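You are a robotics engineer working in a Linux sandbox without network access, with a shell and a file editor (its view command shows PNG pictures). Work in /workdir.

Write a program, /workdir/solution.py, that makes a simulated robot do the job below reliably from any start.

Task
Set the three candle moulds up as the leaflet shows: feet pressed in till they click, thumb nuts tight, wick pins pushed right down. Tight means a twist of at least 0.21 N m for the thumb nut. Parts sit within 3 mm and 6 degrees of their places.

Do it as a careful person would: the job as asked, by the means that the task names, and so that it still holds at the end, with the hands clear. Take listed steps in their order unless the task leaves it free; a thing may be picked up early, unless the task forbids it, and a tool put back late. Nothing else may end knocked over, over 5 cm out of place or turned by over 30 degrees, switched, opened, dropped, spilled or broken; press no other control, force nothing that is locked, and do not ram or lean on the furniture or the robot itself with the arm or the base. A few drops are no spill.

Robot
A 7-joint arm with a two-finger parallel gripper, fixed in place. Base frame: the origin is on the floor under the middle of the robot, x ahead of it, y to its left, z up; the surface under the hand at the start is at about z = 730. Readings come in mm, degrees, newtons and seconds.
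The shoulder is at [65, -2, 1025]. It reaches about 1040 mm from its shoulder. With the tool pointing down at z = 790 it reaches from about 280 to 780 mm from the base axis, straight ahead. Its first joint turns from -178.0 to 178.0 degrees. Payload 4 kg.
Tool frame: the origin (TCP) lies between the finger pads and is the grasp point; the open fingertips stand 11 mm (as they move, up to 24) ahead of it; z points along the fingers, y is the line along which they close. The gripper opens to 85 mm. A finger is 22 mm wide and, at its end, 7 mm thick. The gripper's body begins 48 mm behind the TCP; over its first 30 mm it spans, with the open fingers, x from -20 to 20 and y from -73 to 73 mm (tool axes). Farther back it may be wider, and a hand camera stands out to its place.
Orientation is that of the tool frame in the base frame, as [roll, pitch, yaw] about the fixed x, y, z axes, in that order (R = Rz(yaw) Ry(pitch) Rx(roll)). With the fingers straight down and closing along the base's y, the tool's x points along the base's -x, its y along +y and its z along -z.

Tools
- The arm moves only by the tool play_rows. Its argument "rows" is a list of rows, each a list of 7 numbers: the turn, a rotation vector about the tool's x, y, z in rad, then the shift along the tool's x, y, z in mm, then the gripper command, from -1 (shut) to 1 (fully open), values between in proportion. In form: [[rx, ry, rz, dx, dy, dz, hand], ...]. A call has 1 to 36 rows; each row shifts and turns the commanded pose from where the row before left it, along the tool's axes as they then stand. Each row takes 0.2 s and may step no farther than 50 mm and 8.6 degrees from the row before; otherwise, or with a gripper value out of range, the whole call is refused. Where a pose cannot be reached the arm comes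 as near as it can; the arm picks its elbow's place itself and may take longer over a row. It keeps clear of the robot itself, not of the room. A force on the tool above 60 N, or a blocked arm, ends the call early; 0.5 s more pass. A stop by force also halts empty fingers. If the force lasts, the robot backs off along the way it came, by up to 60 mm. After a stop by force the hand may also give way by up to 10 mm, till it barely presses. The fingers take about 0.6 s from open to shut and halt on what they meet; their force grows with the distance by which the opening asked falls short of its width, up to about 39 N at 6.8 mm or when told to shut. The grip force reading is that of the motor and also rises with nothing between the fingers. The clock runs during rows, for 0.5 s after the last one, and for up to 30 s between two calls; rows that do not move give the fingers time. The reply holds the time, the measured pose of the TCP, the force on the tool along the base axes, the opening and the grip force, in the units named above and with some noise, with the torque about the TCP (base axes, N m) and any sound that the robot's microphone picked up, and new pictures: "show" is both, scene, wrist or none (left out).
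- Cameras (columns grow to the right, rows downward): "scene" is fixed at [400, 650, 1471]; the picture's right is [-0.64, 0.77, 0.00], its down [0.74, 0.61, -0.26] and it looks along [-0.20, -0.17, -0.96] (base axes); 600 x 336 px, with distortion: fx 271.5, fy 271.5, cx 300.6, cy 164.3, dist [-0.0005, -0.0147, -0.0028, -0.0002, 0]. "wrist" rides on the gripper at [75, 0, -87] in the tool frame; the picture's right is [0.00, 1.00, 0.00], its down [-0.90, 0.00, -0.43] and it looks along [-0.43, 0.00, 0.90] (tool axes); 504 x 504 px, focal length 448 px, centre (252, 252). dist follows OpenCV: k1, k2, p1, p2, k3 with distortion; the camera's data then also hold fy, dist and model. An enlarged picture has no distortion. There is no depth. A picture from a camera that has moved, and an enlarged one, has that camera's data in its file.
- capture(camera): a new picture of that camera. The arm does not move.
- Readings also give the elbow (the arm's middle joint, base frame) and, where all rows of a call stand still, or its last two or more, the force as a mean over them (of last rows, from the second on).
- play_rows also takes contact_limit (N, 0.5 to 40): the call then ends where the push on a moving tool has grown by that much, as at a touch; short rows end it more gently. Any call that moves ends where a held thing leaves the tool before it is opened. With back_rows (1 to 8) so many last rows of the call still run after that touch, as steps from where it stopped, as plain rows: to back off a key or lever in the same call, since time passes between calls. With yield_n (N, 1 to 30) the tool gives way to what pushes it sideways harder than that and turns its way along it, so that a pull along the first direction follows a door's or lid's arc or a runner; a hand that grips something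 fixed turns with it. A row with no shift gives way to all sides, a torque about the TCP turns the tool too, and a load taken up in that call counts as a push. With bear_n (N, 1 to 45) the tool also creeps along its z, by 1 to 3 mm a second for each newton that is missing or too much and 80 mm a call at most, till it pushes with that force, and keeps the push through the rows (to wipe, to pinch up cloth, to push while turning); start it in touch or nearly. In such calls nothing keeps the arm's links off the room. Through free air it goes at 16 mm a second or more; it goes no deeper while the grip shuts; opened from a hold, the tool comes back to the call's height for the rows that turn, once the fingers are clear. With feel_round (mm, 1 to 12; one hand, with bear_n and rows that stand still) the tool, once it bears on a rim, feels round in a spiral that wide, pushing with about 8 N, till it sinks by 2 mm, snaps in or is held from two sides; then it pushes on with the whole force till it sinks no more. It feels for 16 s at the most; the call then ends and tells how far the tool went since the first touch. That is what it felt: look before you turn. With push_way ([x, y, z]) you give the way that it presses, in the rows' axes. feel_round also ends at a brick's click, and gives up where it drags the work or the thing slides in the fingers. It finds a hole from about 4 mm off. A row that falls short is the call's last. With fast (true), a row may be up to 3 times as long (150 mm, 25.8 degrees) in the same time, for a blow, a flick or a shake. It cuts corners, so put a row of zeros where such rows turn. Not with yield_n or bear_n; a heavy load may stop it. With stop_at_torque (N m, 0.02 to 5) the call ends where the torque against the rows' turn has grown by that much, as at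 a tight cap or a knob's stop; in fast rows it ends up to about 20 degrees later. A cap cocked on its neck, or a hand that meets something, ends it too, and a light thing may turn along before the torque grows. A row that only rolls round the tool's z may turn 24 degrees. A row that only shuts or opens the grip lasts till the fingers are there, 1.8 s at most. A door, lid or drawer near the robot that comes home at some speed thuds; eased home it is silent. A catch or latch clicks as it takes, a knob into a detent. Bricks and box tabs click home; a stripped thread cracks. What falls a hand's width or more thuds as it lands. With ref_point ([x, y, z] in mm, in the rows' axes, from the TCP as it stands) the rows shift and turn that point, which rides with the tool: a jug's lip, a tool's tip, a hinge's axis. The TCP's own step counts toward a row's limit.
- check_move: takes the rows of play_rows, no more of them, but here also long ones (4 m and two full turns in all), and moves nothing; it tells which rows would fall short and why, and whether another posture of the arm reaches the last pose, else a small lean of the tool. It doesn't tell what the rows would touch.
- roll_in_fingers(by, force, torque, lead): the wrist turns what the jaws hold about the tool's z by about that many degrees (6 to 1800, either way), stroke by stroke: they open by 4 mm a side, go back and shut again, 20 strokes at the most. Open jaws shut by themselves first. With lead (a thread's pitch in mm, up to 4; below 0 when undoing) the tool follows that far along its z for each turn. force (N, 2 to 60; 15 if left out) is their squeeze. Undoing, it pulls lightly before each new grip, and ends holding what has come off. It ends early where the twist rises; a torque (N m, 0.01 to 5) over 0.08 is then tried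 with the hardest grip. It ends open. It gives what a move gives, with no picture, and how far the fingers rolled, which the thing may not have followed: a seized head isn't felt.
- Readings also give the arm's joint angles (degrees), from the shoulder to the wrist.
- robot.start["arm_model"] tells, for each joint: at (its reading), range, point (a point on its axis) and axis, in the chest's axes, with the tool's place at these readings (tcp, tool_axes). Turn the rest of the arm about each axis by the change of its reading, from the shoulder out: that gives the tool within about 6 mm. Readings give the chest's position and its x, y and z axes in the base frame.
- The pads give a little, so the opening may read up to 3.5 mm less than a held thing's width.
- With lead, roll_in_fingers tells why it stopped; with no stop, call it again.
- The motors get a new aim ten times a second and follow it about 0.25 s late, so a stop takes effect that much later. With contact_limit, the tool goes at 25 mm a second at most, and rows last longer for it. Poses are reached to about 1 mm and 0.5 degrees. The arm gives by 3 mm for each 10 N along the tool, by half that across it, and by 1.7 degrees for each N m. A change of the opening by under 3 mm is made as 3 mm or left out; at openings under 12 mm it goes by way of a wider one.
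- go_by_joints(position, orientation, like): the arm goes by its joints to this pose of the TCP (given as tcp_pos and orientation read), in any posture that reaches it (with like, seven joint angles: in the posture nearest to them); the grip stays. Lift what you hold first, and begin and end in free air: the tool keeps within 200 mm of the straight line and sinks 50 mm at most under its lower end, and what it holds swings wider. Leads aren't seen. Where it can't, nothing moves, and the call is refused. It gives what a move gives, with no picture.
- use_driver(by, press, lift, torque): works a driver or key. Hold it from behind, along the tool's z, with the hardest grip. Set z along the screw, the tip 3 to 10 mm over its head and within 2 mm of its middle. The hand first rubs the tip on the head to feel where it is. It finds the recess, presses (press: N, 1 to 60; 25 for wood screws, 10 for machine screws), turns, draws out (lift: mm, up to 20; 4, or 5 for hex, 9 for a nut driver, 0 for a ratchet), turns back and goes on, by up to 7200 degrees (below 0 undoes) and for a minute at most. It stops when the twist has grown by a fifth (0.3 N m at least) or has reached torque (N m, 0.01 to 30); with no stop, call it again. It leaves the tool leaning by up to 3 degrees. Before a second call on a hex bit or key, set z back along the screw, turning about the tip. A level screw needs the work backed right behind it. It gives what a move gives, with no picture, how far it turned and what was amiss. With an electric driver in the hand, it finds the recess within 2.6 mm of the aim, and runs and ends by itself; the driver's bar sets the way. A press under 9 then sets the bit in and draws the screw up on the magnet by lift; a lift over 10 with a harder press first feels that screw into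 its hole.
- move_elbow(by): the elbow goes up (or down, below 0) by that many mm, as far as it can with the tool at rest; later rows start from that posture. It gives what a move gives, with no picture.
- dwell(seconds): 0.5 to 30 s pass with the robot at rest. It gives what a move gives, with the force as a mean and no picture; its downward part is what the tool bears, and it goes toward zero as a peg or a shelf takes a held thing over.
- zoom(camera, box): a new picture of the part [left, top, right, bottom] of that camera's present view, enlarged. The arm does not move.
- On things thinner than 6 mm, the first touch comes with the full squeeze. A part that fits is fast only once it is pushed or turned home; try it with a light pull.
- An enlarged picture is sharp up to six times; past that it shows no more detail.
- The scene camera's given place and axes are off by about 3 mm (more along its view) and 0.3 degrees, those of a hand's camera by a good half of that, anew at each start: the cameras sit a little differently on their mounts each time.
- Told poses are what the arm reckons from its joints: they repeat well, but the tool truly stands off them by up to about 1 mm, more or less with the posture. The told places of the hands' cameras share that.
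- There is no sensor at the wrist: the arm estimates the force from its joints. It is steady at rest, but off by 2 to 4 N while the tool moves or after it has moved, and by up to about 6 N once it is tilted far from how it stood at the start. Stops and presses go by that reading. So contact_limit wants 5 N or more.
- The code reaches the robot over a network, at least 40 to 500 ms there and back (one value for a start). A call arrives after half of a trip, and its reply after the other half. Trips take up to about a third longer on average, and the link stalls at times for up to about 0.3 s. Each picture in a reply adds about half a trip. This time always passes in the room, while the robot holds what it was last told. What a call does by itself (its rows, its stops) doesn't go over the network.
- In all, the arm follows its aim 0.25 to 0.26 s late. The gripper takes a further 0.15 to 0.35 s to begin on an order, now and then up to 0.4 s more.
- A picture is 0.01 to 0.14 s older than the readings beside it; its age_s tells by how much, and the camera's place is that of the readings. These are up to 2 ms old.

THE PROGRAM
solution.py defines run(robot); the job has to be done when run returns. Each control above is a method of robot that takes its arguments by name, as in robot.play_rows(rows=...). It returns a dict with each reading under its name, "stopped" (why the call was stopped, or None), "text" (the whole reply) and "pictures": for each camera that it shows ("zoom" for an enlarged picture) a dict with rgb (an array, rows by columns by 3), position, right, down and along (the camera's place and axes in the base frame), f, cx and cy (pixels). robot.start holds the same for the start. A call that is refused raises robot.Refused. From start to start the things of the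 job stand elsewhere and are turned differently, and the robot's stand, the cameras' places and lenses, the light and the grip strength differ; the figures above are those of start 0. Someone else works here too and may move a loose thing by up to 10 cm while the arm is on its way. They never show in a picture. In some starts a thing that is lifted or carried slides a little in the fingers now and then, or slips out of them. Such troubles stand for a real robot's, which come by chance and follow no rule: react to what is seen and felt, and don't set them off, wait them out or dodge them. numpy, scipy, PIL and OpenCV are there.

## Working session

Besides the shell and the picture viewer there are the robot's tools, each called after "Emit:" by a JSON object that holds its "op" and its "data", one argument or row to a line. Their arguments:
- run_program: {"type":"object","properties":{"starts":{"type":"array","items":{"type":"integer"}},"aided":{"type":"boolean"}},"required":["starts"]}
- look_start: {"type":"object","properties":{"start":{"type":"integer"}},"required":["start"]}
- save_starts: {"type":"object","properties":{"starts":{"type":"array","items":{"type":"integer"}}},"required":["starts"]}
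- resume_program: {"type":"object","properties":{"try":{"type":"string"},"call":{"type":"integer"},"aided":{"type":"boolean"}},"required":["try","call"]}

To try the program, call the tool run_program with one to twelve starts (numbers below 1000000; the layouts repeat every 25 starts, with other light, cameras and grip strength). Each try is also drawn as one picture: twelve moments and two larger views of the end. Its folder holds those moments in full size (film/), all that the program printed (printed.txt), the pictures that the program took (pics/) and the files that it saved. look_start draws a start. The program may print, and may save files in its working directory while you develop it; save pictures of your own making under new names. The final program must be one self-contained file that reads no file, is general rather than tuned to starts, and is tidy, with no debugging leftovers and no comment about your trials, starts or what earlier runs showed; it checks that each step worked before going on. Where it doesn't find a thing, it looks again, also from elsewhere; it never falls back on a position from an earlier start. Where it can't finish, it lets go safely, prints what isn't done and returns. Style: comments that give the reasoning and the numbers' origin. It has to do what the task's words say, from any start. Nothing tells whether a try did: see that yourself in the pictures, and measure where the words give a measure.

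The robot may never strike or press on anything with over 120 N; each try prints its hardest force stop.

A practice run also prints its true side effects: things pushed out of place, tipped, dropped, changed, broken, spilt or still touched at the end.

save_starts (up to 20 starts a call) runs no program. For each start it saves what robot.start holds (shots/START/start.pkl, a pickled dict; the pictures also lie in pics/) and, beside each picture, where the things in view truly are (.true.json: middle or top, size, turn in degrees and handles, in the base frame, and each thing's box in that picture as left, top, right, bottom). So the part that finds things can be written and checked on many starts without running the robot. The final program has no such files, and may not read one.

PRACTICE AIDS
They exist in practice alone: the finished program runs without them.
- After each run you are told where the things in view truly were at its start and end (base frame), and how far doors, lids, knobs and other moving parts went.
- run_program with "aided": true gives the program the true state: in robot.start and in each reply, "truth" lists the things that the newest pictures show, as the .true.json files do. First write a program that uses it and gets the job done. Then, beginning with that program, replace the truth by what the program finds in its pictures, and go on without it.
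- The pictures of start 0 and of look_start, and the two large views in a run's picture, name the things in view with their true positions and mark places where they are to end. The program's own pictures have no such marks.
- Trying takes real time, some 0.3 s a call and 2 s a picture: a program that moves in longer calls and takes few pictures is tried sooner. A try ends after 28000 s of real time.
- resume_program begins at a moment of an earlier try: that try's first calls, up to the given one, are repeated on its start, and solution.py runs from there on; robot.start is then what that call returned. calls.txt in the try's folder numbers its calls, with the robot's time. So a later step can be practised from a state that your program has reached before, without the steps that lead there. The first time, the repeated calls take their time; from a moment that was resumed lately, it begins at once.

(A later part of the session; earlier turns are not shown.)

```bash
cd /workdir; cat src/b_vision.py
```

```text
# ------------------------------------------------------------------------------------------------
# Fitting a shape to pictures
# ------------------------------------------------------------------------------------------------

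class View:
    """A picture, its camera's pose, and the faces (fingers, other parts) that hide things in it."""

    def __init__(self, picture, hand=np.zeros((0, 4, 3))):
        self.rgb = picture["rgb"]
        self.f = picture["f"]
        self.centre = np.array([picture["cx"], picture["cy"]]) - 0.5    # counted in pixel middles
        u, _, vt = np.linalg.svd(np.c_[picture["right"], picture["down"], picture["along"]])
        self.told = self.camera = pose(picture["position"], u @ vt)
        self.hand = self.cover = hand
        self.smooth = cv2.GaussianBlur(self.rgb.astype(np.float32), (0, 0), 0.8)
        self.fields = {}

    @property
    def eye(self):
        return self.camera[:3, 3]

    def project(self, points):
        q = (points - self.eye) @ self.camera[:3, :3]
        return q[..., :2] / np.maximum(q[..., 2:], 1.0) * self.f + self.centre

    def contains(self, pixels, border=3):
        size = np.array(self.rgb.shape[1::-1])
        return ((pixels >= border) & (pixels <= size - 1 - border)).all(axis=-1)

    def scale(self, point):
        """Pixels per mm at this point."""
        return self.f / max((point - self.eye) @ self.camera[:3, 2], 1.0)

    @cached_property
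    def clear(self):
        """1 where the picture shows the room, 0 where it shows the fingers."""
        mask = np.ones(self.rgb.shape[:2], np.float32)
        for face in self.project(self.hand):
            cv2.fillConvexPoly(mask, np.round(face).astype(np.int32), 0)
        return cv2.erode(mask, np.ones((7, 7)))

    def directions(self, point):
        """The edges' direction as (cos, sin) of its double angle, spread over 2 mm at this point."""
        blur = max(2, round(2 * min(self.scale(point), 4)))
        if blur not in self.fields:
            image = np.sqrt(self.smooth) * 16       # evens out contrast between light and shade
            gx, gy = (cv2.Sobel(image, -1, *d, scale=1 / 8) for d in ((1, 0), (0, 1)))
            weight = self.clear / ((gx * gx + gy * gy).sum(axis=2) + 5.0 ** 2)  # grain is below 5
            field = np.dstack([(gx * gx - gy * gy).sum(axis=2), 2 * (gx * gy).sum(axis=2)])
            self.fields[blur] = cv2.GaussianBlur(field * weight[..., None], (0, 0), blur) * blur / 2
        return self.fields[blur]

    @cached_property
    def tint(self):
        """Red and blue against green, as logarithms. Unlike brightness, exposure leaves it alone."""
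        light = np.log(self.smooth + 6)
        return light[..., [0, 2]] - light[..., [1]]

    def sees(self, points):
        """Which of these points lie in the picture, and not behind the fingers."""
        return pick_up(self.clear, self.project(points)) > 0


def sample(image, pixels):
    """The image's values at a 2D array of pixel places; zero outside it."""
    return cv2.remap(image, pixels.astype(np.float32), None, cv2.INTER_LINEAR)


def pick_up(image, pixels):
    """The image's values at a list of pixel places, however long; zero outside it."""
    x, y = np.round(np.clip(pixels, -1, image.shape[1::-1])).astype(int).T
    return np.pad(image, [(0, 1), (0, 1)] + [(0, 0)] * (image.ndim - 2))[y, x]


def hidden(points, eye, faces):
    """Which points lie at least half a millimetre behind one of these convex faces."""
    faces = (faces - eye).astype(np.float32)
    normals = np.cross(faces[:, 2] - faces[:, 0], faces[:, 3] - faces[:, 1])
    depths = (normals * faces[:, 0]).sum(axis=1)
    front = depths < 0
    if not front.any() or not len(points):
        return np.zeros(len(points), bool)
    faces, rays = faces[front], (points - eye).astype(np.float32)
    rays *= 1 - 0.5 / np.linalg.norm(rays, axis=1, keepdims=True)
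    behind = rays @ normals[front].T < depths[front]
    for k in range(4):
        behind &= rays @ np.cross(faces[:, k], faces[:, (k + 1) % 4]).T <= 0
    return behind.any(axis=1)


def outline(shape, T, view, clip=True):
    """The edge points that the view should show: their indices, pixels, and normals in it."""
    eye = apply(inverse(T), view.eye)
    a, b = (((eye - shape.points) * n).sum(axis=1) > 0 for n in shape.normals)
    i = np.flatnonzero(np.where(shape.crease, a | b, a != b))
    if clip:
        i = i[view.contains(view.project(apply(T, shape.points[i])))]
        i = i[~hidden(apply(T, shape.points[i]), view.eye, view.cover)]
    i = i[~hidden(shape.points[i], eye, shape.faces)]
    pixels = view.project(apply(T, shape.points[i]))
    along = view.project(apply(T, shape.points[i] + 0.1 * shape.tangents[i])) - pixels
    # Edges that run toward the camera crowd into a few pixels and would count many times over.
    keep = np.linalg.norm(along, axis=1) > 0.025 * view.scale(apply(T, shape.middle))
    return i[keep], pixels[keep], unit(along[keep])[:, ::-1] * [1, -1]


def edge_offsets(view, pixels, normals, reach):
    """For each pixel, how far along its normal a clear edge lies; nan where there is none."""
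    steps = np.arange(-reach - 2, reach + 3)
    line = pixels[:, None] + steps[None, :, None] * normals[:, None]
    aside = normals[:, None, ::-1] * [1.5, -1.5]
    left, middle, right = (sample(view.smooth, line + k * aside) for k in (-1, 0, 1))
    profile = (left + middle + right) / 3
    slope = np.linalg.norm(profile[:, 2:] - profile[:, :-2], axis=2) / 2
    slant = np.linalg.norm(right - left, axis=2)[:, 2:-2] / 3
    before, here, after = slope[:, :-2], slope[:, 1:-1], slope[:, 2:]
    # An edge is a peak of the slope above the grain, and runs within 30 degrees of the model's.
    peak = (here >= before) & (here > after) & (here > 2.0) & (slant < 0.6 * here + 0.5)
    merit = peak * np.minimum(here, 7.0) * np.exp(-1.5 * (steps[2:-2] / reach) ** 2)
    rows, best = np.arange(len(pixels)), merit.argmax(axis=1)
    before, here, after = before[rows, best], here[rows, best], after[rows, best]
    offsets = steps[best + 2] + 0.5 * (before - after) / np.minimum(before - 2 * here + after, -1e-6)
    return np.where(merit[rows, best] > 0, offsets, np.nan)


def edge_equations(shape, T, view, reach, about):
    """Each matched edge point's miss in mm, and how a small shift and turn would close it.

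    Returns the rows, the misses, their weights, and how many points the view should show.
    """
    i, pixels, normals = outline(shape, T, view)
    if not len(i):
        return np.zeros((0, 6)), np.zeros(0), np.zeros(0), 0
    scale = view.scale(apply(T, shape.middle))
    reach = max(2, round(reach * scale))
    offsets = edge_offsets(view, pixels, normals, reach)
    ok = np.isfinite(offsets)
    points, normals = apply(T, shape.points[i[ok]]), normals[ok]
    across = np.c_[normals, -((pixels[ok] - view.centre) * normals).sum(axis=1) / view.f]
    across = across @ view.camera[:3, :3].T
    scales = view.f / ((points - view.eye) @ view.camera[:3, 2])
    # A point is good to about 0.7 px, but its neighbours share part of its error.
    weights = 1 / ((1.5 / scales) ** 2 + 0.3 ** 2) / (1 + (offsets[ok] / (0.35 * reach)) ** 2)
    rows = np.c_[across, np.cross(points - about, across)]
    return rows, offsets[ok] / scales, weights, len(i)


def agreement(shape, T, views):
    """The share of the shape's edge points that have an edge under them, and their number."""
    hits = count = 0
    for view in views:
        _, pixels, normals = outline(shape, T, view)
        if len(pixels):
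            slack = max(1.0, 0.4 * view.scale(apply(T, shape.middle)))
            hits += (abs(edge_offsets(view, pixels, normals, int(slack) + 1)) < slack).sum()
            count += len(pixels)
    return hits / max(count, 1), count


FREE = (8, 8, 8, 15, 15, 15)            # how far a guess may be off: along and about x, y, z
FLAT = (8, 8, 0.01, 0.01, 0.01, 15)     # the same for a thing that stands on a known surface


def fit(shape, T, views, doubt=FREE, reaches=(3, 3, 2, 1.5, 1, 0.7, 0.7), axes=EYE, about=None):
    """Moves the pose T till the shape's edges lie on those in the views.

    doubt is given in these axes, for turns about this point of the shape. reaches is how far
    from the model, in mm, each round looks for edges.
    """
    about = shape.middle if about is None else about
    frame = np.kron(np.eye(2), axes)
    prior = frame @ np.diag(1 / np.r_[doubt[:3], np.radians(doubt[3:])] ** 2) @ frame.T
    moved = np.zeros(6)
    for reach in reaches:
        pivot = apply(T, about)
        found = [edge_equations(shape, T, view, reach, pivot)[:3] for view in views]
        rows, misses, weights = map(np.concatenate, zip(*found))
        step = np.linalg.solve(rows.T @ (rows * weights[:, None]) + prior,
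                               rows.T @ (weights * misses) - prior @ moved)
        moved += step
        T = shifted(turned(T, cv2.Rodrigues(step[3:])[0], pivot), step[:3])
    return T


def calibrate(views, plate):
    """The error of the camera's mount, and the plate's pose, from views of it from all sides."""
    mount, moved = np.eye(4), np.zeros(6)
    # The mount is off by about 2 mm and 0.2 degrees. The plate lies level, on the board.
    prior = np.diag(1 / np.r_[[2.0] * 3, [0.004] * 3, 9, 9, 0.1, 1e-4, 1e-4, 0.1] ** 2)
    for reach in (4, 3, 3, 2, 2, 1.5, 1, 0.7, 0.7):
        above = plate[2, 3] - BOARD_Z
        matrix, vector = prior.copy(), -prior @ np.r_[moved, 0, 0, above, 0, 0, 0]
        for view in views:
            rows, misses, weights, _ = edge_equations(PLATE, plate, view, reach, plate[:3, 3])
            spin = rows[:, 3:] + np.cross(plate[:3, 3] - view.eye, rows[:, :3])
            R = view.camera[:3, :3]
            rows = np.c_[-rows[:, :3] @ R, -spin @ R, rows]
            matrix += rows.T @ (rows * weights[:, None])
            vector += rows.T @ (weights * misses)
        step = np.linalg.solve(matrix, vector)
        moved += step[:6]
        mount = mount @ pose(step[:3], cv2.Rodrigues(step[3:6])[0])
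        plate = shifted(turned(plate, cv2.Rodrigues(step[9:])[0], plate[:3, 3]), step[6:9])
        for view in views:
            view.camera = view.told @ mount
    return mount, plate
```

```bash
cd /workdir; cat src/c_arm.py
```

```text
# ------------------------------------------------------------------------------------------------
# The arm and the hand
# ------------------------------------------------------------------------------------------------

# From robot.start["arm_model"]. The arm is straight at 735 mm; its wrist bends by 117 degrees and
# rolls by 175 at the most. The limits here leave room for small corrections.
SHOULDER = np.array([60.0, 0.0, 1025.0])
UPPER_ARM, FOREARM, WRIST_TO_TCP = 420.8, 314.4, 309.5
SHORTEST, LONGEST, BEND_LIMIT, TWIST_LIMIT = 250.0, 732.0, 113.0, 155.0
LEAN_LIMIT = 58.0       # leaning farther from upright, the hand's body would come down on things
WIDE_OPEN = 85.0
CAMERA = pose((75, 0, -87), turn(2, 90) @ turn(0, -25.5))   # in the tool, as the manual gives it


class Trouble(Exception):
    """A step did not go as it should."""


class PlateMoved(Trouble):
    """The base plate isn't where it was."""


def fingertip(opening):
    """How far the fingertips stand ahead of the TCP. The fingers swing on links 57.5 mm long."""
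    return np.sqrt(57.5 ** 2 - (opening / 2 - 5.5) ** 2) - 33


def hand_boxes(opening):
    """Boxes round the hand in tool axes, as x, y and z ranges, measured in pictures of it."""
    tip, y = fingertip(opening), opening / 2
    finger = [[(-11, 11), (y, y + 7.5), (tip - 38, tip)],           # pad
              [(-8, 8), (y + 7, y + 15), (tip - 38, tip - 7)],      # its backing
              [(-16, 16), (y - 3, y + 31), (tip - 56, tip - 36)],   # knuckle
              [(-20, 20), (0, max(y + 31, 66)), (-98, tip - 56)]]   # links
    other = [[x, (-far, -near), z] for x, (near, far), z in finger]
    body = [[(-20, 20), (-40, 40), (-98, -48)],                     # palm
            [(-38, 38), (-38, 38), (-300, -95)],                    # motor and wrist
            [(-55, -37), (-17, 17), (-120, -84)],                   # box on the motor's back
            [(62, 98), (-17, 17), (-116, -82)],                     # camera
            [(38, 64), (-10, 10), (-126, -103)],                    # its bracket
            [(37, 82), (-47, 47), (-162, -135)]]                    # housing on the wrist
    return np.array(finger + other + body, float)


def box_corners(boxes):
    return np.stack([boxes[:, [0, 1, 2], pick] for pick in itertools.product((0, 1), repeat=3)], 1)


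def box_faces(boxes):
    sides = [[0, 1, 3, 2], [4, 6, 7, 5], [0, 4, 5, 1], [2, 3, 7, 6], [0, 2, 6, 4], [1, 5, 7, 3]]
    return box_corners(boxes)[:, sides].reshape(-1, 4, 3)


def to_course(T, roll=0.0):
    """A pose as the wrist's place, the tool's lean, and its twist against the arm's heading.

    The twist is about the last joint's angle, and is given within half a turn of roll. Straight
    lines in these numbers stay in reach and don't wind that joint past its stop.
    """
    wrist, lean = T[:3, 3] - WRIST_TO_TCP * T[:3, 2], swing(-UP, T[:3, 2])
    twist = heading(lean.T @ T[:3, 0]) - heading(wrist - SHOULDER)
    return np.r_[wrist, cv2.Rodrigues(lean)[0].ravel()[:2], roll + wrap(twist - roll)]


def from_course(course):
    R = (cv2.Rodrigues(np.r_[course[3:5], 0])[0]
         @ turn(2, course[5] + heading(course[:3] - SHOULDER)) @ DOWN)
    return pose(course[:3] + WRIST_TO_TCP * R[:, 2], R)


def strain(T):
    """How awkward a pose is for the arm with its elbow up; infinite if it is out of reach."""
    course = to_course(T)
    out, twist, lean = course[:3] - SHOULDER, abs(course[5]), angle_between(T[:3, 2], -UP)
    stretch = np.linalg.norm(out)
    if not SHORTEST < stretch < LONGEST or twist > TWIST_LIMIT or lean > LEAN_LIMIT:
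        return np.inf
    droop = np.arccos((stretch ** 2 + FOREARM ** 2 - UPPER_ARM ** 2) / (2 * stretch * FOREARM))
    bend = angle_between(turn(np.cross(UP, out), np.degrees(droop)) @ out, T[:3, 2])
    if bend > BEND_LIMIT:
        return np.inf
    return (max(stretch - 705, 0) / 4 + max(290 - stretch, 0) / 10 + max(twist - 100, 0) / 25
            + max(bend - 102, 0) / 5 + (lean / 25) ** 2)


def within_stretch(course, stretch=720.0):
    """The course point, drawn in toward the robot if the arm would be too short for it."""
    out = course[:3] - SHOULDER
    share = np.sqrt(stretch ** 2 - out[2] ** 2) / np.hypot(*out[:2])
    return np.r_[SHOULDER[:2] + out[:2] * min(share, 1), course[2:]]


def steps_between(a, b, step=36.0):
    """Poses from course point a to b, at most this many mm and 7.5 degrees apart."""
    for count in itertools.count(1):
        poses = [from_course(a + (b - a) * t) for t in np.linspace(0, 1, count + 1)]
        if all(np.linalg.norm(A[:3, 3] - B[:3, 3]) <= step and turn_between(A, B) <= 7.5
               for A, B in itertools.pairwise(poses)):
            return poses[1:]


def overview(point):
    """The tool's pose from which the camera looks down on a point, 430 mm away and above all things.

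    The point shows a little above the picture's middle, clear of the fingers. The camera looks
    straight down at 550 mm from the shoulder, and inward or outward elsewhere, as the arm allows.
    """
    out = point[:2] - SHOULDER[:2]
    pitch = np.clip(25.5 + (np.linalg.norm(out) - 550) / 25, 12, 42)
    R = turn(2, heading(out)) @ DOWN @ turn(1, pitch)
    T = pose(np.r_[point[:2], TABLE_Z + 30] - R @ apply(CAMERA, [0, -40, 430]), R)
    return from_course(within_stretch(to_course(T)))


class Arm:
    """The robot's controls in terms of poses. Every move is reckoned from the measured pose."""

    def __init__(self, robot):
        self.robot = robot
        self.opening = WIDE_OPEN
        self.mount = np.eye(4)      # how the camera truly sits against its told place
        self.offset = np.eye(4)     # from the tool's told pose to the one that the camera's implies
        self.sounds = []
        self.read(robot.start)

    def read(self, reply):
        axes = Rotation.from_euler("xyz", reply["orientation"], degrees=True).as_matrix()
        self.tool = pose(reply["tcp_pos"], axes) @ self.offset
        self.sounds += re.findall("snap|click|pop|thud|crack", str(reply.get("heard")))
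        self.width, self.roll = reply["gripper_width"], reply["joint angles"][6]
        self.stopped = reply["stopped"]
        return self.stopped

    def follow(self, poses, **options):
        """Plays a row to each pose. Returns why the arm stopped early, if it did."""
        rows = []
        for A, B in itertools.pairwise([self.tool] + poses):
            step = inverse(A) @ B
            rows.append([*map(float, Rotation.from_matrix(step[:3, :3]).as_rotvec()),
                         *map(float, step[:3, 3]), float(self.opening / WIDE_OPEN * 2 - 1)])
        for start in range(0, len(rows), 36):
            if self.read(self.robot.play_rows(rows=rows[start:start + 36], **options)):
                break
        return self.stopped

    def line(self, goal, step=20.0, **options):
        """Moves straight to a nearby pose, this many mm a row."""
        shift = goal[:3, 3] - self.tool[:3, 3]
        spin = Rotation.from_matrix(goal[:3, :3] @ self.tool[:3, :3].T).as_rotvec()
        count = int(max(np.linalg.norm(shift) / step, np.degrees(np.linalg.norm(spin)) / 6)) + 1
        poses = [pose(self.tool[:3, 3] + shift * t, cv2.Rodrigues(spin * t)[0] @ self.tool[:3, :3])
                 for t in np.arange(1, count + 1) / count]
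        return self.follow(poses, **options)

    def shift(self, by, **options):
        return self.line(shifted(self.tool, by), **options)

    def glide(self, goal, heights):
        """Comes down on a pose through these heights above it.

        The joints' friction leaves each move about 0.5 mm off, partly by chance. Making up only
        part of the miss in each step evens that out, where making up all of it would swing.
        """
        self.line(shifted(goal, heights[0] * UP))
        for height in heights[1:]:
            self.shift((goal[:3, 3] - self.tool[:3, 3]) * [0.6, 0.6, 1] + height * UP)

    def grip(self, opening):
        self.opening = float(np.clip(opening, 0, WIDE_OPEN))
        self.follow([self.tool])

    def roll_fingers(self, **options):
        """Turns a nut. Returns why that ended, and leaves the fingers open."""
        why = self.read(self.robot.roll_in_fingers(lead=THREAD_LEAD, **options))
        self.grip(NUT.high[0] * 2 + PLAY)
        return why or ""

    def look(self, at=None):
        """A view from the hand's camera, or one enlarged four times round this point."""
        if at is None:
            picture = self.robot.capture(camera="wrist")["pictures"]["wrist"]
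        else:
            x, y, z = apply(inverse(self.tool @ CAMERA), at)
            corner = np.clip(np.array([x, y]) / z * 448 + 252 - 63, 0, 504 - 126).astype(int)
            box = [*corner.tolist(), *(corner + 126).tolist()]
            picture = self.robot.zoom(camera="wrist", box=box)["pictures"]["zoom"]
        view = View(picture)
        view.camera = view.told @ self.mount
        # The told poses of tool and camera differ by up to 1 mm, by the posture. Things are
        # measured from the camera's, so the tool's is brought into line with that.
        if at is None:
            tool = view.told @ inverse(CAMERA)
            self.offset, self.tool = self.offset @ inverse(self.tool) @ tool, tool
        view.hand = view.cover = apply(self.tool, box_faces(hand_boxes(self.width)[:8]))
        return view
```

```bash
cd /workdir; cat src/d_scene.py
```

```text
# ------------------------------------------------------------------------------------------------
# The parts, the free space, and plans that keep to it
# ------------------------------------------------------------------------------------------------

PLAY = 10.0     # the fingers open this much wider than a part: 5 mm a side, for errors of about 1
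GATE = 60.0     # from this far back the camera sees a whole part, clear of the fingers
LIFT = 50.0     # draws a pin out of its holder, which is 40 mm high
ROOMY = 14.0    # the distance kept from things on the way
# What a plan costs at best (see Room.cost): the fingertips always come close to what a part goes on.
USUAL_COST = {"foot": 4, "tube": 3, "bridge": 10, "nut": 6}


class Grasp(NamedTuple):
    T: np.ndarray       # the tool's pose in the part's frame
    width: float
    cost: float
    direct: bool        # whether the part can go into its place with it
    style: tuple        # the same for grasps that differ only by the part's symmetry


class Part:
    """A part of the set: how it looks, how it may be held, and where it belongs and was last seen.

    tint is its colour against the board's grey (see View.tint); bare metal has none. holds lists
    pairs of a height on its axis that the pads cover, and how far past it the fingertips go, the
    best first. The tool may pitch by up to lean against that axis while the part goes in. The part
    first touches its place, given in the plate's frame, at entry above its final height.
    """

    def __init__(self, name, shape, sides, width, tint, holds, lean, place, entry):
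        self.name, self.shape, self.sides, self.width = name, shape, sides, width
        self.kind = name.split()[-1]
        self.tint = tint and np.array(tint)
        self.holds, self.lean, self.place, self.entry = holds, lean, pose(place), entry
        self.hold = holds[0][0] * UP
        self.box = np.c_[shape.low, shape.high][None]
        self.turns = [pose(axes=turn(2, angle)) for angle in np.arange(0, 360, 360 / min(sides, 16))]
        self.ends = [np.eye(4)]     # a tube and the bridge are the same upside down
        if self.kind in ("tube", "bridge"):
            self.ends.append(turned(np.eye(4), turn(0, 180), shape.middle))
        self.T = None
        self.placed = False
        self.failed = []            # tool poses from which taking it has gone wrong

    def like(self, T, other):
        """The pose that looks the same as T and is turned least from the other one."""
        T = min((T @ end @ spin for end in self.ends for spin in self.turns),
                key=lambda A: turn_between(A, other))
        if self.sides == ROUND:
            T = pose(T[:3, 3], swing(other[:3, 2], T[:3, 2]) @ other[:3, :3])
        return T

    def grasps(self):
        """All ways to bring the pads onto two opposite sides.

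        Weak grasps are shallow, near a pad's edge, or across corners. They are for parts that lie
        badly, and only serve to stand them up; but a pin can't stand, and needs little grip.
        """
        sides = [(15 if self.kind == "nut" else 0, self.width)]
        if self.sides == 6:
            sides.append((30, self.width / np.cos(np.radians(30))))
        for (angle, width), pitch, (rank, (height, bite)), aside in itertools.product(
                sides, np.arange(-180, 180, 7.5), enumerate(self.holds), (0, -6, 6)):
            weak = (width != self.width) + (bite < 4) + (aside != 0)
            direct = abs(pitch) <= self.lean and (not weak or self.kind == "pin")
            R = turn(2, angle) @ DOWN @ turn(1, pitch)
            T = pose(height * UP + R @ [aside, 0, bite - fingertip(width)], R)
            for spin in self.turns:
                yield Grasp(spin @ T, width, rank / 2 + 2 * weak, direct, (angle, pitch, rank, aside))


def make_parts():
    """The parts in the leaflet's order."""
    red, blue, green = (0.9, -0.15), (-0.45, 0.45), (-0.55, -0.5)
    feet = [Part(f"{name} foot", foot_shape(sides, r), sides, 2 * r, tint,
                 [(14, 5), (16, 4.5), (11, 6)], 16, (x, 0, PLATE_THICK), SEAT_HIGH)
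            for (name, (sides, r, x)), tint in zip(MOULDS.items(), (red, blue, green))]
    tubes = [Part(f"{name} tube", tube_shape(sides, r), sides, 2 * r - 6, None,
                  [(60, 10), (68, 10), (48, 10)], 16, (x, 0, PLATE_THICK + FLANGE_HIGH),
                  FOOT_HIGH - FLANGE_HIGH)
             for name, (sides, r, x) in MOULDS.items()]
    bridge = Part("bridge", BRIDGE, 2, 24, (0.12, -0.2), [(8, 5), (10, 3), (11, 2)], 8,
                  (0, 0, BRIDGE_Z), POST_TOP - BRIDGE_Z)
    top = BRIDGE_Z + BRIDGE_THICK
    nuts = [Part("thumb nut", NUT, 12, 29, (0.1, -0.45), [(10, 6.5), (11, 5), (11, 2.5)], 8,
                 (x, 0, top), POST_TOP - top) for x in (-POST_X, POST_X)]
    pins = [Part("wick pin", PIN, ROUND, 14.8, (0.2, -0.2), [(111, 7), (113, 6), (113, 3)], 45,
                 (x, 0, top - PIN_ROD), PIN_ROD) for _, _, x in MOULDS.values()]
    return feet + tubes + [bridge] + nuts + pins


class Scene:
    """What is known to stand where."""

    def __init__(self):
        self.parts = make_parts()
        self.board = self.holder = self.plate = None
        self.grey = self.table_tint = None  # the tints of board and table, in this camera and light
        self.assembly = PLATE               # the plate with the parts that are on it
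        self.clutter = np.zeros((0, 3))     # points on things that don't belong to the set

    def of_kind(self, kind):
        return [part for part in self.parts if part.kind == kind]

    def move_plate(self, plate):
        for part in self.parts:
            if part.placed:
                part.T = plate @ inverse(self.plate) @ part.T
        self.plate = plate

    def mark(self, part, placed):
        part.placed = placed
        self.assembly = joined([(PLATE, np.eye(4))] + [(p.shape, inverse(self.plate) @ p.T)
                                                       for p in self.parts if p.placed])

    def places(self, part):
        return [self.plate @ part.place @ spin for spin in part.turns]

    def things(self, without=None):
        things = [(PLATE, self.plate), (HOLDER, self.holder)]
        things += [(part.shape, part.T) for part in self.parts if part is not without]
        return [(shape, T) for shape, T in things if T is not None]

    def faces(self, without=None):
        return np.concatenate([apply(T, shape.faces) for shape, T in self.things(without)])

    def ground(self, points, border=0.0):
        """The height of the table, the board or the seats' rims under these points."""
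        height = np.full(len(points), TABLE_Z)
        for T, half, high in ((self.board, BOARD_HALF, BOARD_THICK),
                              (self.plate, PLATE_HALF, PLATE_THICK + SEAT_HIGH)):
            if T is not None:
                over = (abs(apply(inverse(T), points)[:, :2]) < half + border).all(axis=1)
                height[over] = T[2, 3] + high
        return height


class Room:
    """The free space, as it is with one part taken out."""

    def __init__(self, scene, without=None):
        self.scene = scene
        points = np.concatenate([apply(T, shape.cloud) for shape, T in scene.things(without)]
                                + [scene.clutter])
        self.points = points[points[:, 2] > scene.ground(points, 1) + 1]

    def gaps(self, T, boxes):
        """How far these boxes at T are above the ground, and from other things (30 mm at most)."""
        corners = box_corners(boxes)
        edges = (corners[:, [0, 1, 2, 3, 0, 1, 4, 5]] + corners[:, [4, 5, 6, 7, 2, 3, 6, 7]]) / 2
        outer = apply(T, np.concatenate([corners, edges], axis=1).reshape(-1, 3))
        low, high = boxes[..., 0], boxes[..., 1]
        points = apply(inverse(T), self.points)
        near = ((points > low.min(axis=0) - 30) & (points < high.max(axis=0) + 30)).all(axis=1)
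        outside = np.maximum(abs(points[near, None] - (low + high) / 2) - (high - low) / 2, 0)
        return ((outer[:, 2] - self.scene.ground(outer, 3)).min(),
                np.sqrt((outside ** 2).sum(axis=2).min(initial=30 ** 2)))

    def cost(self, T, width, rise, limit=np.inf):
        """How awkward it is to grip or let go at T; infinite where it would be over the limit.

        The open hand comes or goes along its axis, and the shut hand straight up by rise.
        """
        back = [backed(T, by) for by in (0, 20, 40, GATE)]
        raised = [shifted(T, height * UP) for height in np.arange(rise, 5, -25)]
        cost, least = max(map(strain, back + raised)), np.inf
        for A, opening in [(T, width)] + [(A, width + PLAY) for A in back] + [
                (A, width) for A in raised]:
            if cost + 25 / least >= limit:
                return np.inf
            above, aside = self.gaps(A, hand_boxes(opening))
            if above < 1.5 or aside < 2:
                return np.inf
            least = min(least, aside)
        return cost + 25 / least

    def best_spot(self, G, width, spots, rise):
        """Of these poses for a part held with the tool at G, the handiest, after its cost."""
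        best = np.inf, None
        for least, spot in sorted(((strain(spot @ G), spot) for spot in spots), key=first):
            if least + 25 / 30 >= best[0]:
                break
            best = min(best, (self.cost(spot @ G, width, rise, best[0]), spot), key=first)
        return best

    def free_spots(self, part, tilt=0):
        """Poses for a part on the roomiest few spots of the board within easy reach."""
        board = self.scene.board
        corners = apply(self.scene.plate, grid(np.eye(4), PLATE_HALF, 19.9))
        things = cKDTree(np.r_[self.points, corners][:, :2])
        points = grid(shifted(board, BOARD_THICK * UP), BOARD_HALF - 50, 20)
        merit = (np.minimum(things.query(points[:, :2])[0], 90)
                 - abs(np.linalg.norm((points - SHOULDER)[:, :2], axis=1) - 460) / 8)
        R = turn(0, tilt)
        standing = pose(-(part.shape.cloud @ R[2]).min() * UP, R)
        spots = []
        while len(spots) < 70 and merit.max() > -np.inf:
            point = points[merit.argmax()]
            merit[np.linalg.norm(points - point, axis=1) < 35] = -np.inf
            for yaw in range(0, 360, 15):
                T = pose(point, board[:3, :3] @ turn(2, yaw)) @ standing
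                cloud = apply(T, part.shape.cloud[::3])
                if (things.query(cloud[:, :2])[0].min() > 20
                        and (abs(apply(inverse(board), cloud)[:, :2]) < BOARD_HALF - 10).all()):
                    spots.append(T)
        return spots

    def plan(self, part, spots, rise, direct):
        """The best way to take a part to one of these poses.

        Returns the cost of taking it, that of setting it down, the part's pose and the grasp.
        """
        options = []
        for T, grasp in itertools.product([part.T @ end for end in part.ends], part.grasps()):
            tool = T @ grasp.T
            if (grasp.direct or not direct) and -tool[2, 2] > np.cos(np.radians(LEAN_LIMIT)):
                again = sum(turn_between(tool, other) < 25 for other in part.failed)
                options.append((strain(tool), grasp.cost + 3 * again, T, grasp))
        best, settings = (np.inf, 0, None, None), {}
        for least, extra, T, grasp in sorted(options, key=lambda option: sum(option[:2])):
            setting = settings.get(grasp.style, 25 / 30)
            if least + extra + setting + 25 / 30 >= sum(best[:2]):
                continue
            taking = extra + self.cost(T @ grasp.T, grasp.width, LIFT,
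                                       sum(best[:2]) - extra - setting)
            if taking < np.inf:
                if grasp.style not in settings:
                    settings[grasp.style] = self.best_spot(grasp.T, grasp.width, spots, rise)[0]
                best = min(best, (taking, settings[grasp.style], T, grasp),
                           key=lambda option: sum(option[:2]))
        return best

    def route(self, start, roll, goal, opening, load=None):
        """The lowest way from start to goal that keeps clear: up, across and down.

        load is a held part's pose in the tool and its box. Each leg ends with a rest, since the
        arm follows a quarter of a second late and would cut the corner.
        """
        def gap(T):
            return min(*self.gaps(T, hand_boxes(opening)),
                       *(self.gaps(T @ load[0], load[1]) if load else [np.inf]))

        a, b = to_course(start, roll), to_course(goal)
        needs = min(gap(start) - 1, ROOMY), ROOMY, min(gap(goal) - 1, ROOMY)
        best = -np.inf, None
        for rise in range(0, 280, 15):
            top = max(a[2], b[2]) + rise
            corners = [a] + [within_stretch(np.r_[c[:2], top, c[3:]]) for c in (a, b)] + [b]
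            legs = [steps_between(p, q) for p, q in itertools.pairwise(corners)]
            spare = min(gap(T) - need for leg, need in zip(legs, needs) for T in leg)
            if spare > best[0]:
                best = spare, [T for leg in legs for T in leg + leg[-1:]]
            if spare >= 0:
                break
        if best[0] < -ROOMY / 2:
            raise Trouble("no free way")
        return best[1]
```

```bash
cd /workdir; cat src/e_search.py
```

```text
# ------------------------------------------------------------------------------------------------
# Finding things whose place isn't known
# ------------------------------------------------------------------------------------------------

def sweep(shape, T, views, shifts):
    """How well the edges' directions agree with the shape at T, for each of many shifts of it."""
    total, count = np.zeros(len(shifts)), np.zeros(len(shifts))
    for view in views:
        i, _, normals = outline(shape, T, view, clip=False)
        some = np.linspace(0, len(i) - 1, min(80, len(i))).astype(int)
        R, (nx, ny) = view.camera[:3, :3], normals[some].T.astype(np.float32)
        q = (((apply(T, shape.points[i[some]]) - view.eye) @ R).astype(np.float32)
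             + (shifts @ R).astype(np.float32)[:, None])
        at = q[..., :2] * (view.f / np.maximum(q[..., 2:], 1)) + view.centre.astype(np.float32)
        field = sample(view.directions(apply(T, shape.middle)), at)
        total += field[..., 0] @ (nx * nx - ny * ny) + field[..., 1] @ (2 * nx * ny)
        count += sample(view.clear, at).mean(axis=1)
    # Half a view's worth of misses is added, so that a scrap at a picture's edge can't win.
    return total / 80 / (count + 0.5)


def matches(shape, poses, views, spots, most, apart):
    """The best poses of the shape, among these poses round the origin shifted to these spots.

    The outline depends on where a thing is seen from, so it is drawn anew for each 120 mm square.
    """
    if not len(spots):
        return []
    scores, which = np.zeros(len(spots)), np.zeros(len(spots), int)
    squares = np.unique((spots[:, :2] - spots[:, :2].min(axis=0)) // 120, axis=0,
                        return_inverse=True)[1].ravel()
    for square in np.unique(squares):
        i = np.flatnonzero(squares == square)
        middle = spots[i].mean(axis=0)
        seeing = [view for view in views if view.sees(spots[i]).any()]
        table = np.array([sweep(shape, shifted(T, middle), seeing, spots[i] - middle)
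                          for T in poses])
        scores[i], which[i] = table.max(axis=0), table.argmax(axis=0)
    found = []
    while len(found) < most and scores.max() > 0:
        best = scores.argmax()
        found.append(shifted(poses[which[best]], spots[best]))
        scores[np.linalg.norm(spots - spots[best], axis=1) < apart] = 0
    return found


NUDGES = np.array(list(itertools.product(np.arange(-3, 3.1, 1.5), repeat=3)))


def climb(part, T, views):
    """Turns and shifts a rough pose for as long as the edges' directions agree better.

    A fit alone may take the inner edge of a thin rim for the outer one; this is too coarse for that.
    """
    best = 0
    for step in (7, 3.5):
        angle = np.degrees(step / part.shape.radius)
        spins = [EYE] + [turn(axis, way * angle) for axis in T[:3, :3].T for way in (-1, 1)]
        for _ in range(6):
            poses = [turned(T, R, apply(T, part.hold)) for R in spins]
            table = np.array([sweep(part.shape, A, views, NUDGES) for A in poses])
            if table.max() < best + 0.005:
                break
            spin, nudge = np.unravel_index(table.argmax(), table.shape)
            best, T = table.max(), shifted(poses[spin], NUDGES[nudge])
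    return T


WIDE, NARROW = (5, 4, 3, 3, 2, 2, 1.5, 1.5), (3, 2, 2, 1.5, 1, 1)    # a fit's reaches


def find_flat(shape, views, spots, yaws):
    """Looks for the plate or the board on these spots. Returns the best fit's merit, and its pose."""
    poses = [pose(axes=turn(2, yaw)) for yaw in yaws]
    found = [(0, None)]
    for T in matches(shape, poses, views, spots, 3, 20):
        for yaw in (0, 180):    # end for end they look nearly the same, so both ways are fitted
            A = fit(shape, T @ pose(axes=turn(2, yaw)), views, (8, 8, 3, 0.01, 0.01, 15), WIDE)
            share, count = agreement(shape, A, views)
            found.append((share * min(count / 350, 1), levelled(A, T[2, 3])))
    return max(found, key=first)


def lying(part, tilts, step):
    """Poses of a part that touch the level z = 0, with the place to hold it over the origin.

    From one to the next, no point of the part moves much farther than step.
    """
    shape, hold = part.shape, part.hold
    coarse = np.degrees(step / np.linalg.norm(shape.cloud - hold, axis=1).max())
    spin = np.degrees(step / np.linalg.norm(shape.cloud[:, :2], axis=1).max())
    for tilt in tilts:
        rolls = np.arange(0, 360 / part.sides, spin)
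        yaws = np.arange(0, 360, coarse / max(np.sin(np.radians(tilt)), 1e-3))
        if part.kind == "bridge":
            yaws, rolls = np.arange(0, 360 if tilt else 180, spin), [0]
        elif tilt == 90:    # on its side it lies on a face, and a tube has two like ends
            yaws, rolls = yaws[yaws < (180 if part.kind == "tube" else 360)], [0]
        for yaw, roll in itertools.product(yaws, rolls):
            R = turn(2, yaw) @ turn(0, tilt) @ turn(2, roll)
            yield pose([*-(R @ hold)[:2], -(shape.cloud @ R[2]).min()], R)


def colour_share(part, view, grey):
    """A picture of how far each pixel's surroundings have the part's colour."""
    tint = view.tint - grey
    if part.tint is None:
        mask = np.linalg.norm(tint, axis=2) < 0.3
    else:
        along, across = tint @ unit(part.tint), tint @ unit(part.tint[::-1] * [1, -1])
        mask = (along > 0.6 * np.linalg.norm(part.tint)) & (abs(across) < 0.55 * along)
    return cv2.GaussianBlur(mask.astype(np.float32), (0, 0), 3)


def has_colour(part, points, views, grey):
    """For each point, the mean share of the part's colour round it in the views that see it."""
    seen = np.array([view.sees(points) for view in views])
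    shares = [pick_up(colour_share(part, view, grey), view.project(points)) for view in views]
    return (seen * shares).sum(axis=0) / np.maximum(seen.sum(axis=0), 1)


def measure(part, T, views, scene):
    """Fits a loose part from the guess T. Returns the merit of the fit, and the pose.

    A right fit scores 0.6 to 0.95, a wrong one under 0.5. The pose has to rest on something. A
    slight tilt is hard to tell from none, so the part counts as upright unless that fits worse.
    """
    shape = part.shape
    views = [view for view in views if view.sees(apply(T, [part.hold]))[0]]
    if not views:
        return 0, T

    def merit(T):
        share, count = agreement(shape, T, views)
        cloud = apply(T, shape.cloud)
        floating = abs((cloud[:, 2] - scene.ground(cloud)).min())
        return share * count / (count + 20) - max(floating - 2.5, 0) / 30

    T = fit(shape, climb(part, T, views), views, reaches=NARROW)
    T = max((T @ end for end in part.ends), key=lambda A: A[2, 2])
    best = merit(T), T
    if angle_between(T[:3, 2], UP) < 10:
        level = turned(T, swing(T[:3, 2], UP), apply(T, part.hold))
        level[2, 3] = scene.ground(level[None, :3, 3])[0]
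        doubt = (8, 8, 0.01, 0.7, 0.7, 0.01) if part.kind == "pin" else FLAT    # pins have play
        level = fit(shape, level, views, doubt, NARROW)
        if merit(level) > best[0] - 0.12:
            best = max(merit(level), best[0]), level
    return best


SURE, LIKELY = 0.68, 0.55    # merits of a fit


def find_part(part, views, scene, spots):
    """Looks for a part on these spots of the table or the board. Returns fits, the best first."""
    spots = np.c_[spots[:, :2], scene.ground(spots)]
    taken = [apply(T, shape.cloud) for shape, T in scene.things(part) if shape is not HOLDER]
    spots = spots[cKDTree(np.concatenate(taken)[:, :2]).query(spots[:, :2])[0] > part.width / 3]
    fits, leads = [], []

    def try_out(tilts, spots, most):
        poses = list(lying(part, tilts, 8))
        spots = spots[has_colour(part, spots + apply(poses[0], part.hold), views, scene.grey) > 0.3]
        for rank, T in enumerate(matches(part.shape, poses, views, spots, most, part.width * 0.8)):
            leads.append((rank, apply(T, part.hold)))
            fits.append(measure(part, T, views, scene))
            if fits[-1][0] >= SURE:
                return True

    # Most parts stand upright or nearly so. Other ways to lie are tried only if none fits well.
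    if not (try_out([0], spots, 5) or part.kind in ("tube", "pin") and try_out([90], spots, 5)):
        for _, lead in sorted(leads, key=first)[:6]:
            near = spots[np.linalg.norm((spots - lead)[:, :2], axis=1) < 25]
            if any(try_out(tilts, near, 1) for tilts in ([17], [45], [90], [180])):
                break
    return sorted(fits, key=first, reverse=True)


def usual_tint(views, points):
    return np.median(np.concatenate([pick_up(view.tint, view.project(points))[view.sees(points)]
                                     for view in views]), axis=0)


def bare_ground(view, scene):
    """The pixels that show the empty board or table."""
    rows, columns = np.indices(view.rgb.shape[:2])
    rays = np.dstack([columns - view.centre[0], rows - view.centre[1], np.full(rows.shape, view.f)])
    rays = rays @ view.camera[:3, :3].T
    hits = view.eye + rays * (BOARD_Z - view.eye[2]) / rays[..., 2:]
    outside = (abs(apply(inverse(scene.board), hits)[..., :2]) - BOARD_HALF).max(axis=2)
    light, bare = view.smooth.sum(axis=2), np.zeros(rows.shape, bool)
    for area, tint in ((outside < 6, scene.grey), (outside > -6, scene.table_tint)):
        alike = area & (np.linalg.norm(view.tint - tint, axis=2) < 0.17)
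        if alike.any():     # shade is ground too, but white paper or cloth is not
            bare |= alike & (light < 1.35 * np.median(light[alike]))
    return cv2.morphologyEx(bare.astype(np.uint8), cv2.MORPH_OPEN, np.ones((5, 5)))


def find_clutter(views, scene):
    """Points round the space that other things may fill: all that no view has seen through.

    Views from above can't bound the height of wide things, so that is taken from what they are:
    cloths and tins stay under 65 mm, and the leaflet leans back from 15 mm behind the board.
    """
    u, v, h = np.meshgrid(*(np.arange(*span, 6.0) for span in ((-520, 560), (-170, 400), (6, 275))),
                          indexing="ij")
    filled = h < np.maximum(1.45 * (v - BOARD_HALF[1] - 15), 65)
    points = apply(scene.board, np.stack([u, v, h], axis=-1)[filled])
    empty = points[:, 2] < scene.ground(points, 4) + 4
    for view in views:
        # How far each pixel sees: to the ground, or to one of the known things.
        free = bare_ground(view, scene) * np.float32(9999)
        for shape, T in sorted(scene.things(), key=lambda thing: apply(thing[1], thing[0].middle)[2]):
            for face in apply(T, shape.faces):
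                corners = np.round(view.project(face)).astype(np.int32)
                depth = float(np.linalg.norm(face - view.eye, axis=1).max())
                cv2.fillConvexPoly(free, corners, depth)
                cv2.polylines(free, [corners], True, depth, 5)
        free = cv2.dilate(free, np.ones((3, 3))) * view.clear
        empty |= np.linalg.norm(points - view.eye, axis=1) < pick_up(free, view.project(points))
    known = cKDTree(np.concatenate([apply(T, shape.cloud) for shape, T in scene.things()]))
    empty |= known.query(points, distance_upper_bound=12)[0] < 12
    filled[filled] = ~empty
    solid = ndimage.binary_opening(filled, np.ones((2, 2, 1)))
    shell = solid & ~ndimage.binary_erosion(solid, border_value=1)
    return apply(scene.board, np.stack([u, v, h], axis=-1)[shell])
```

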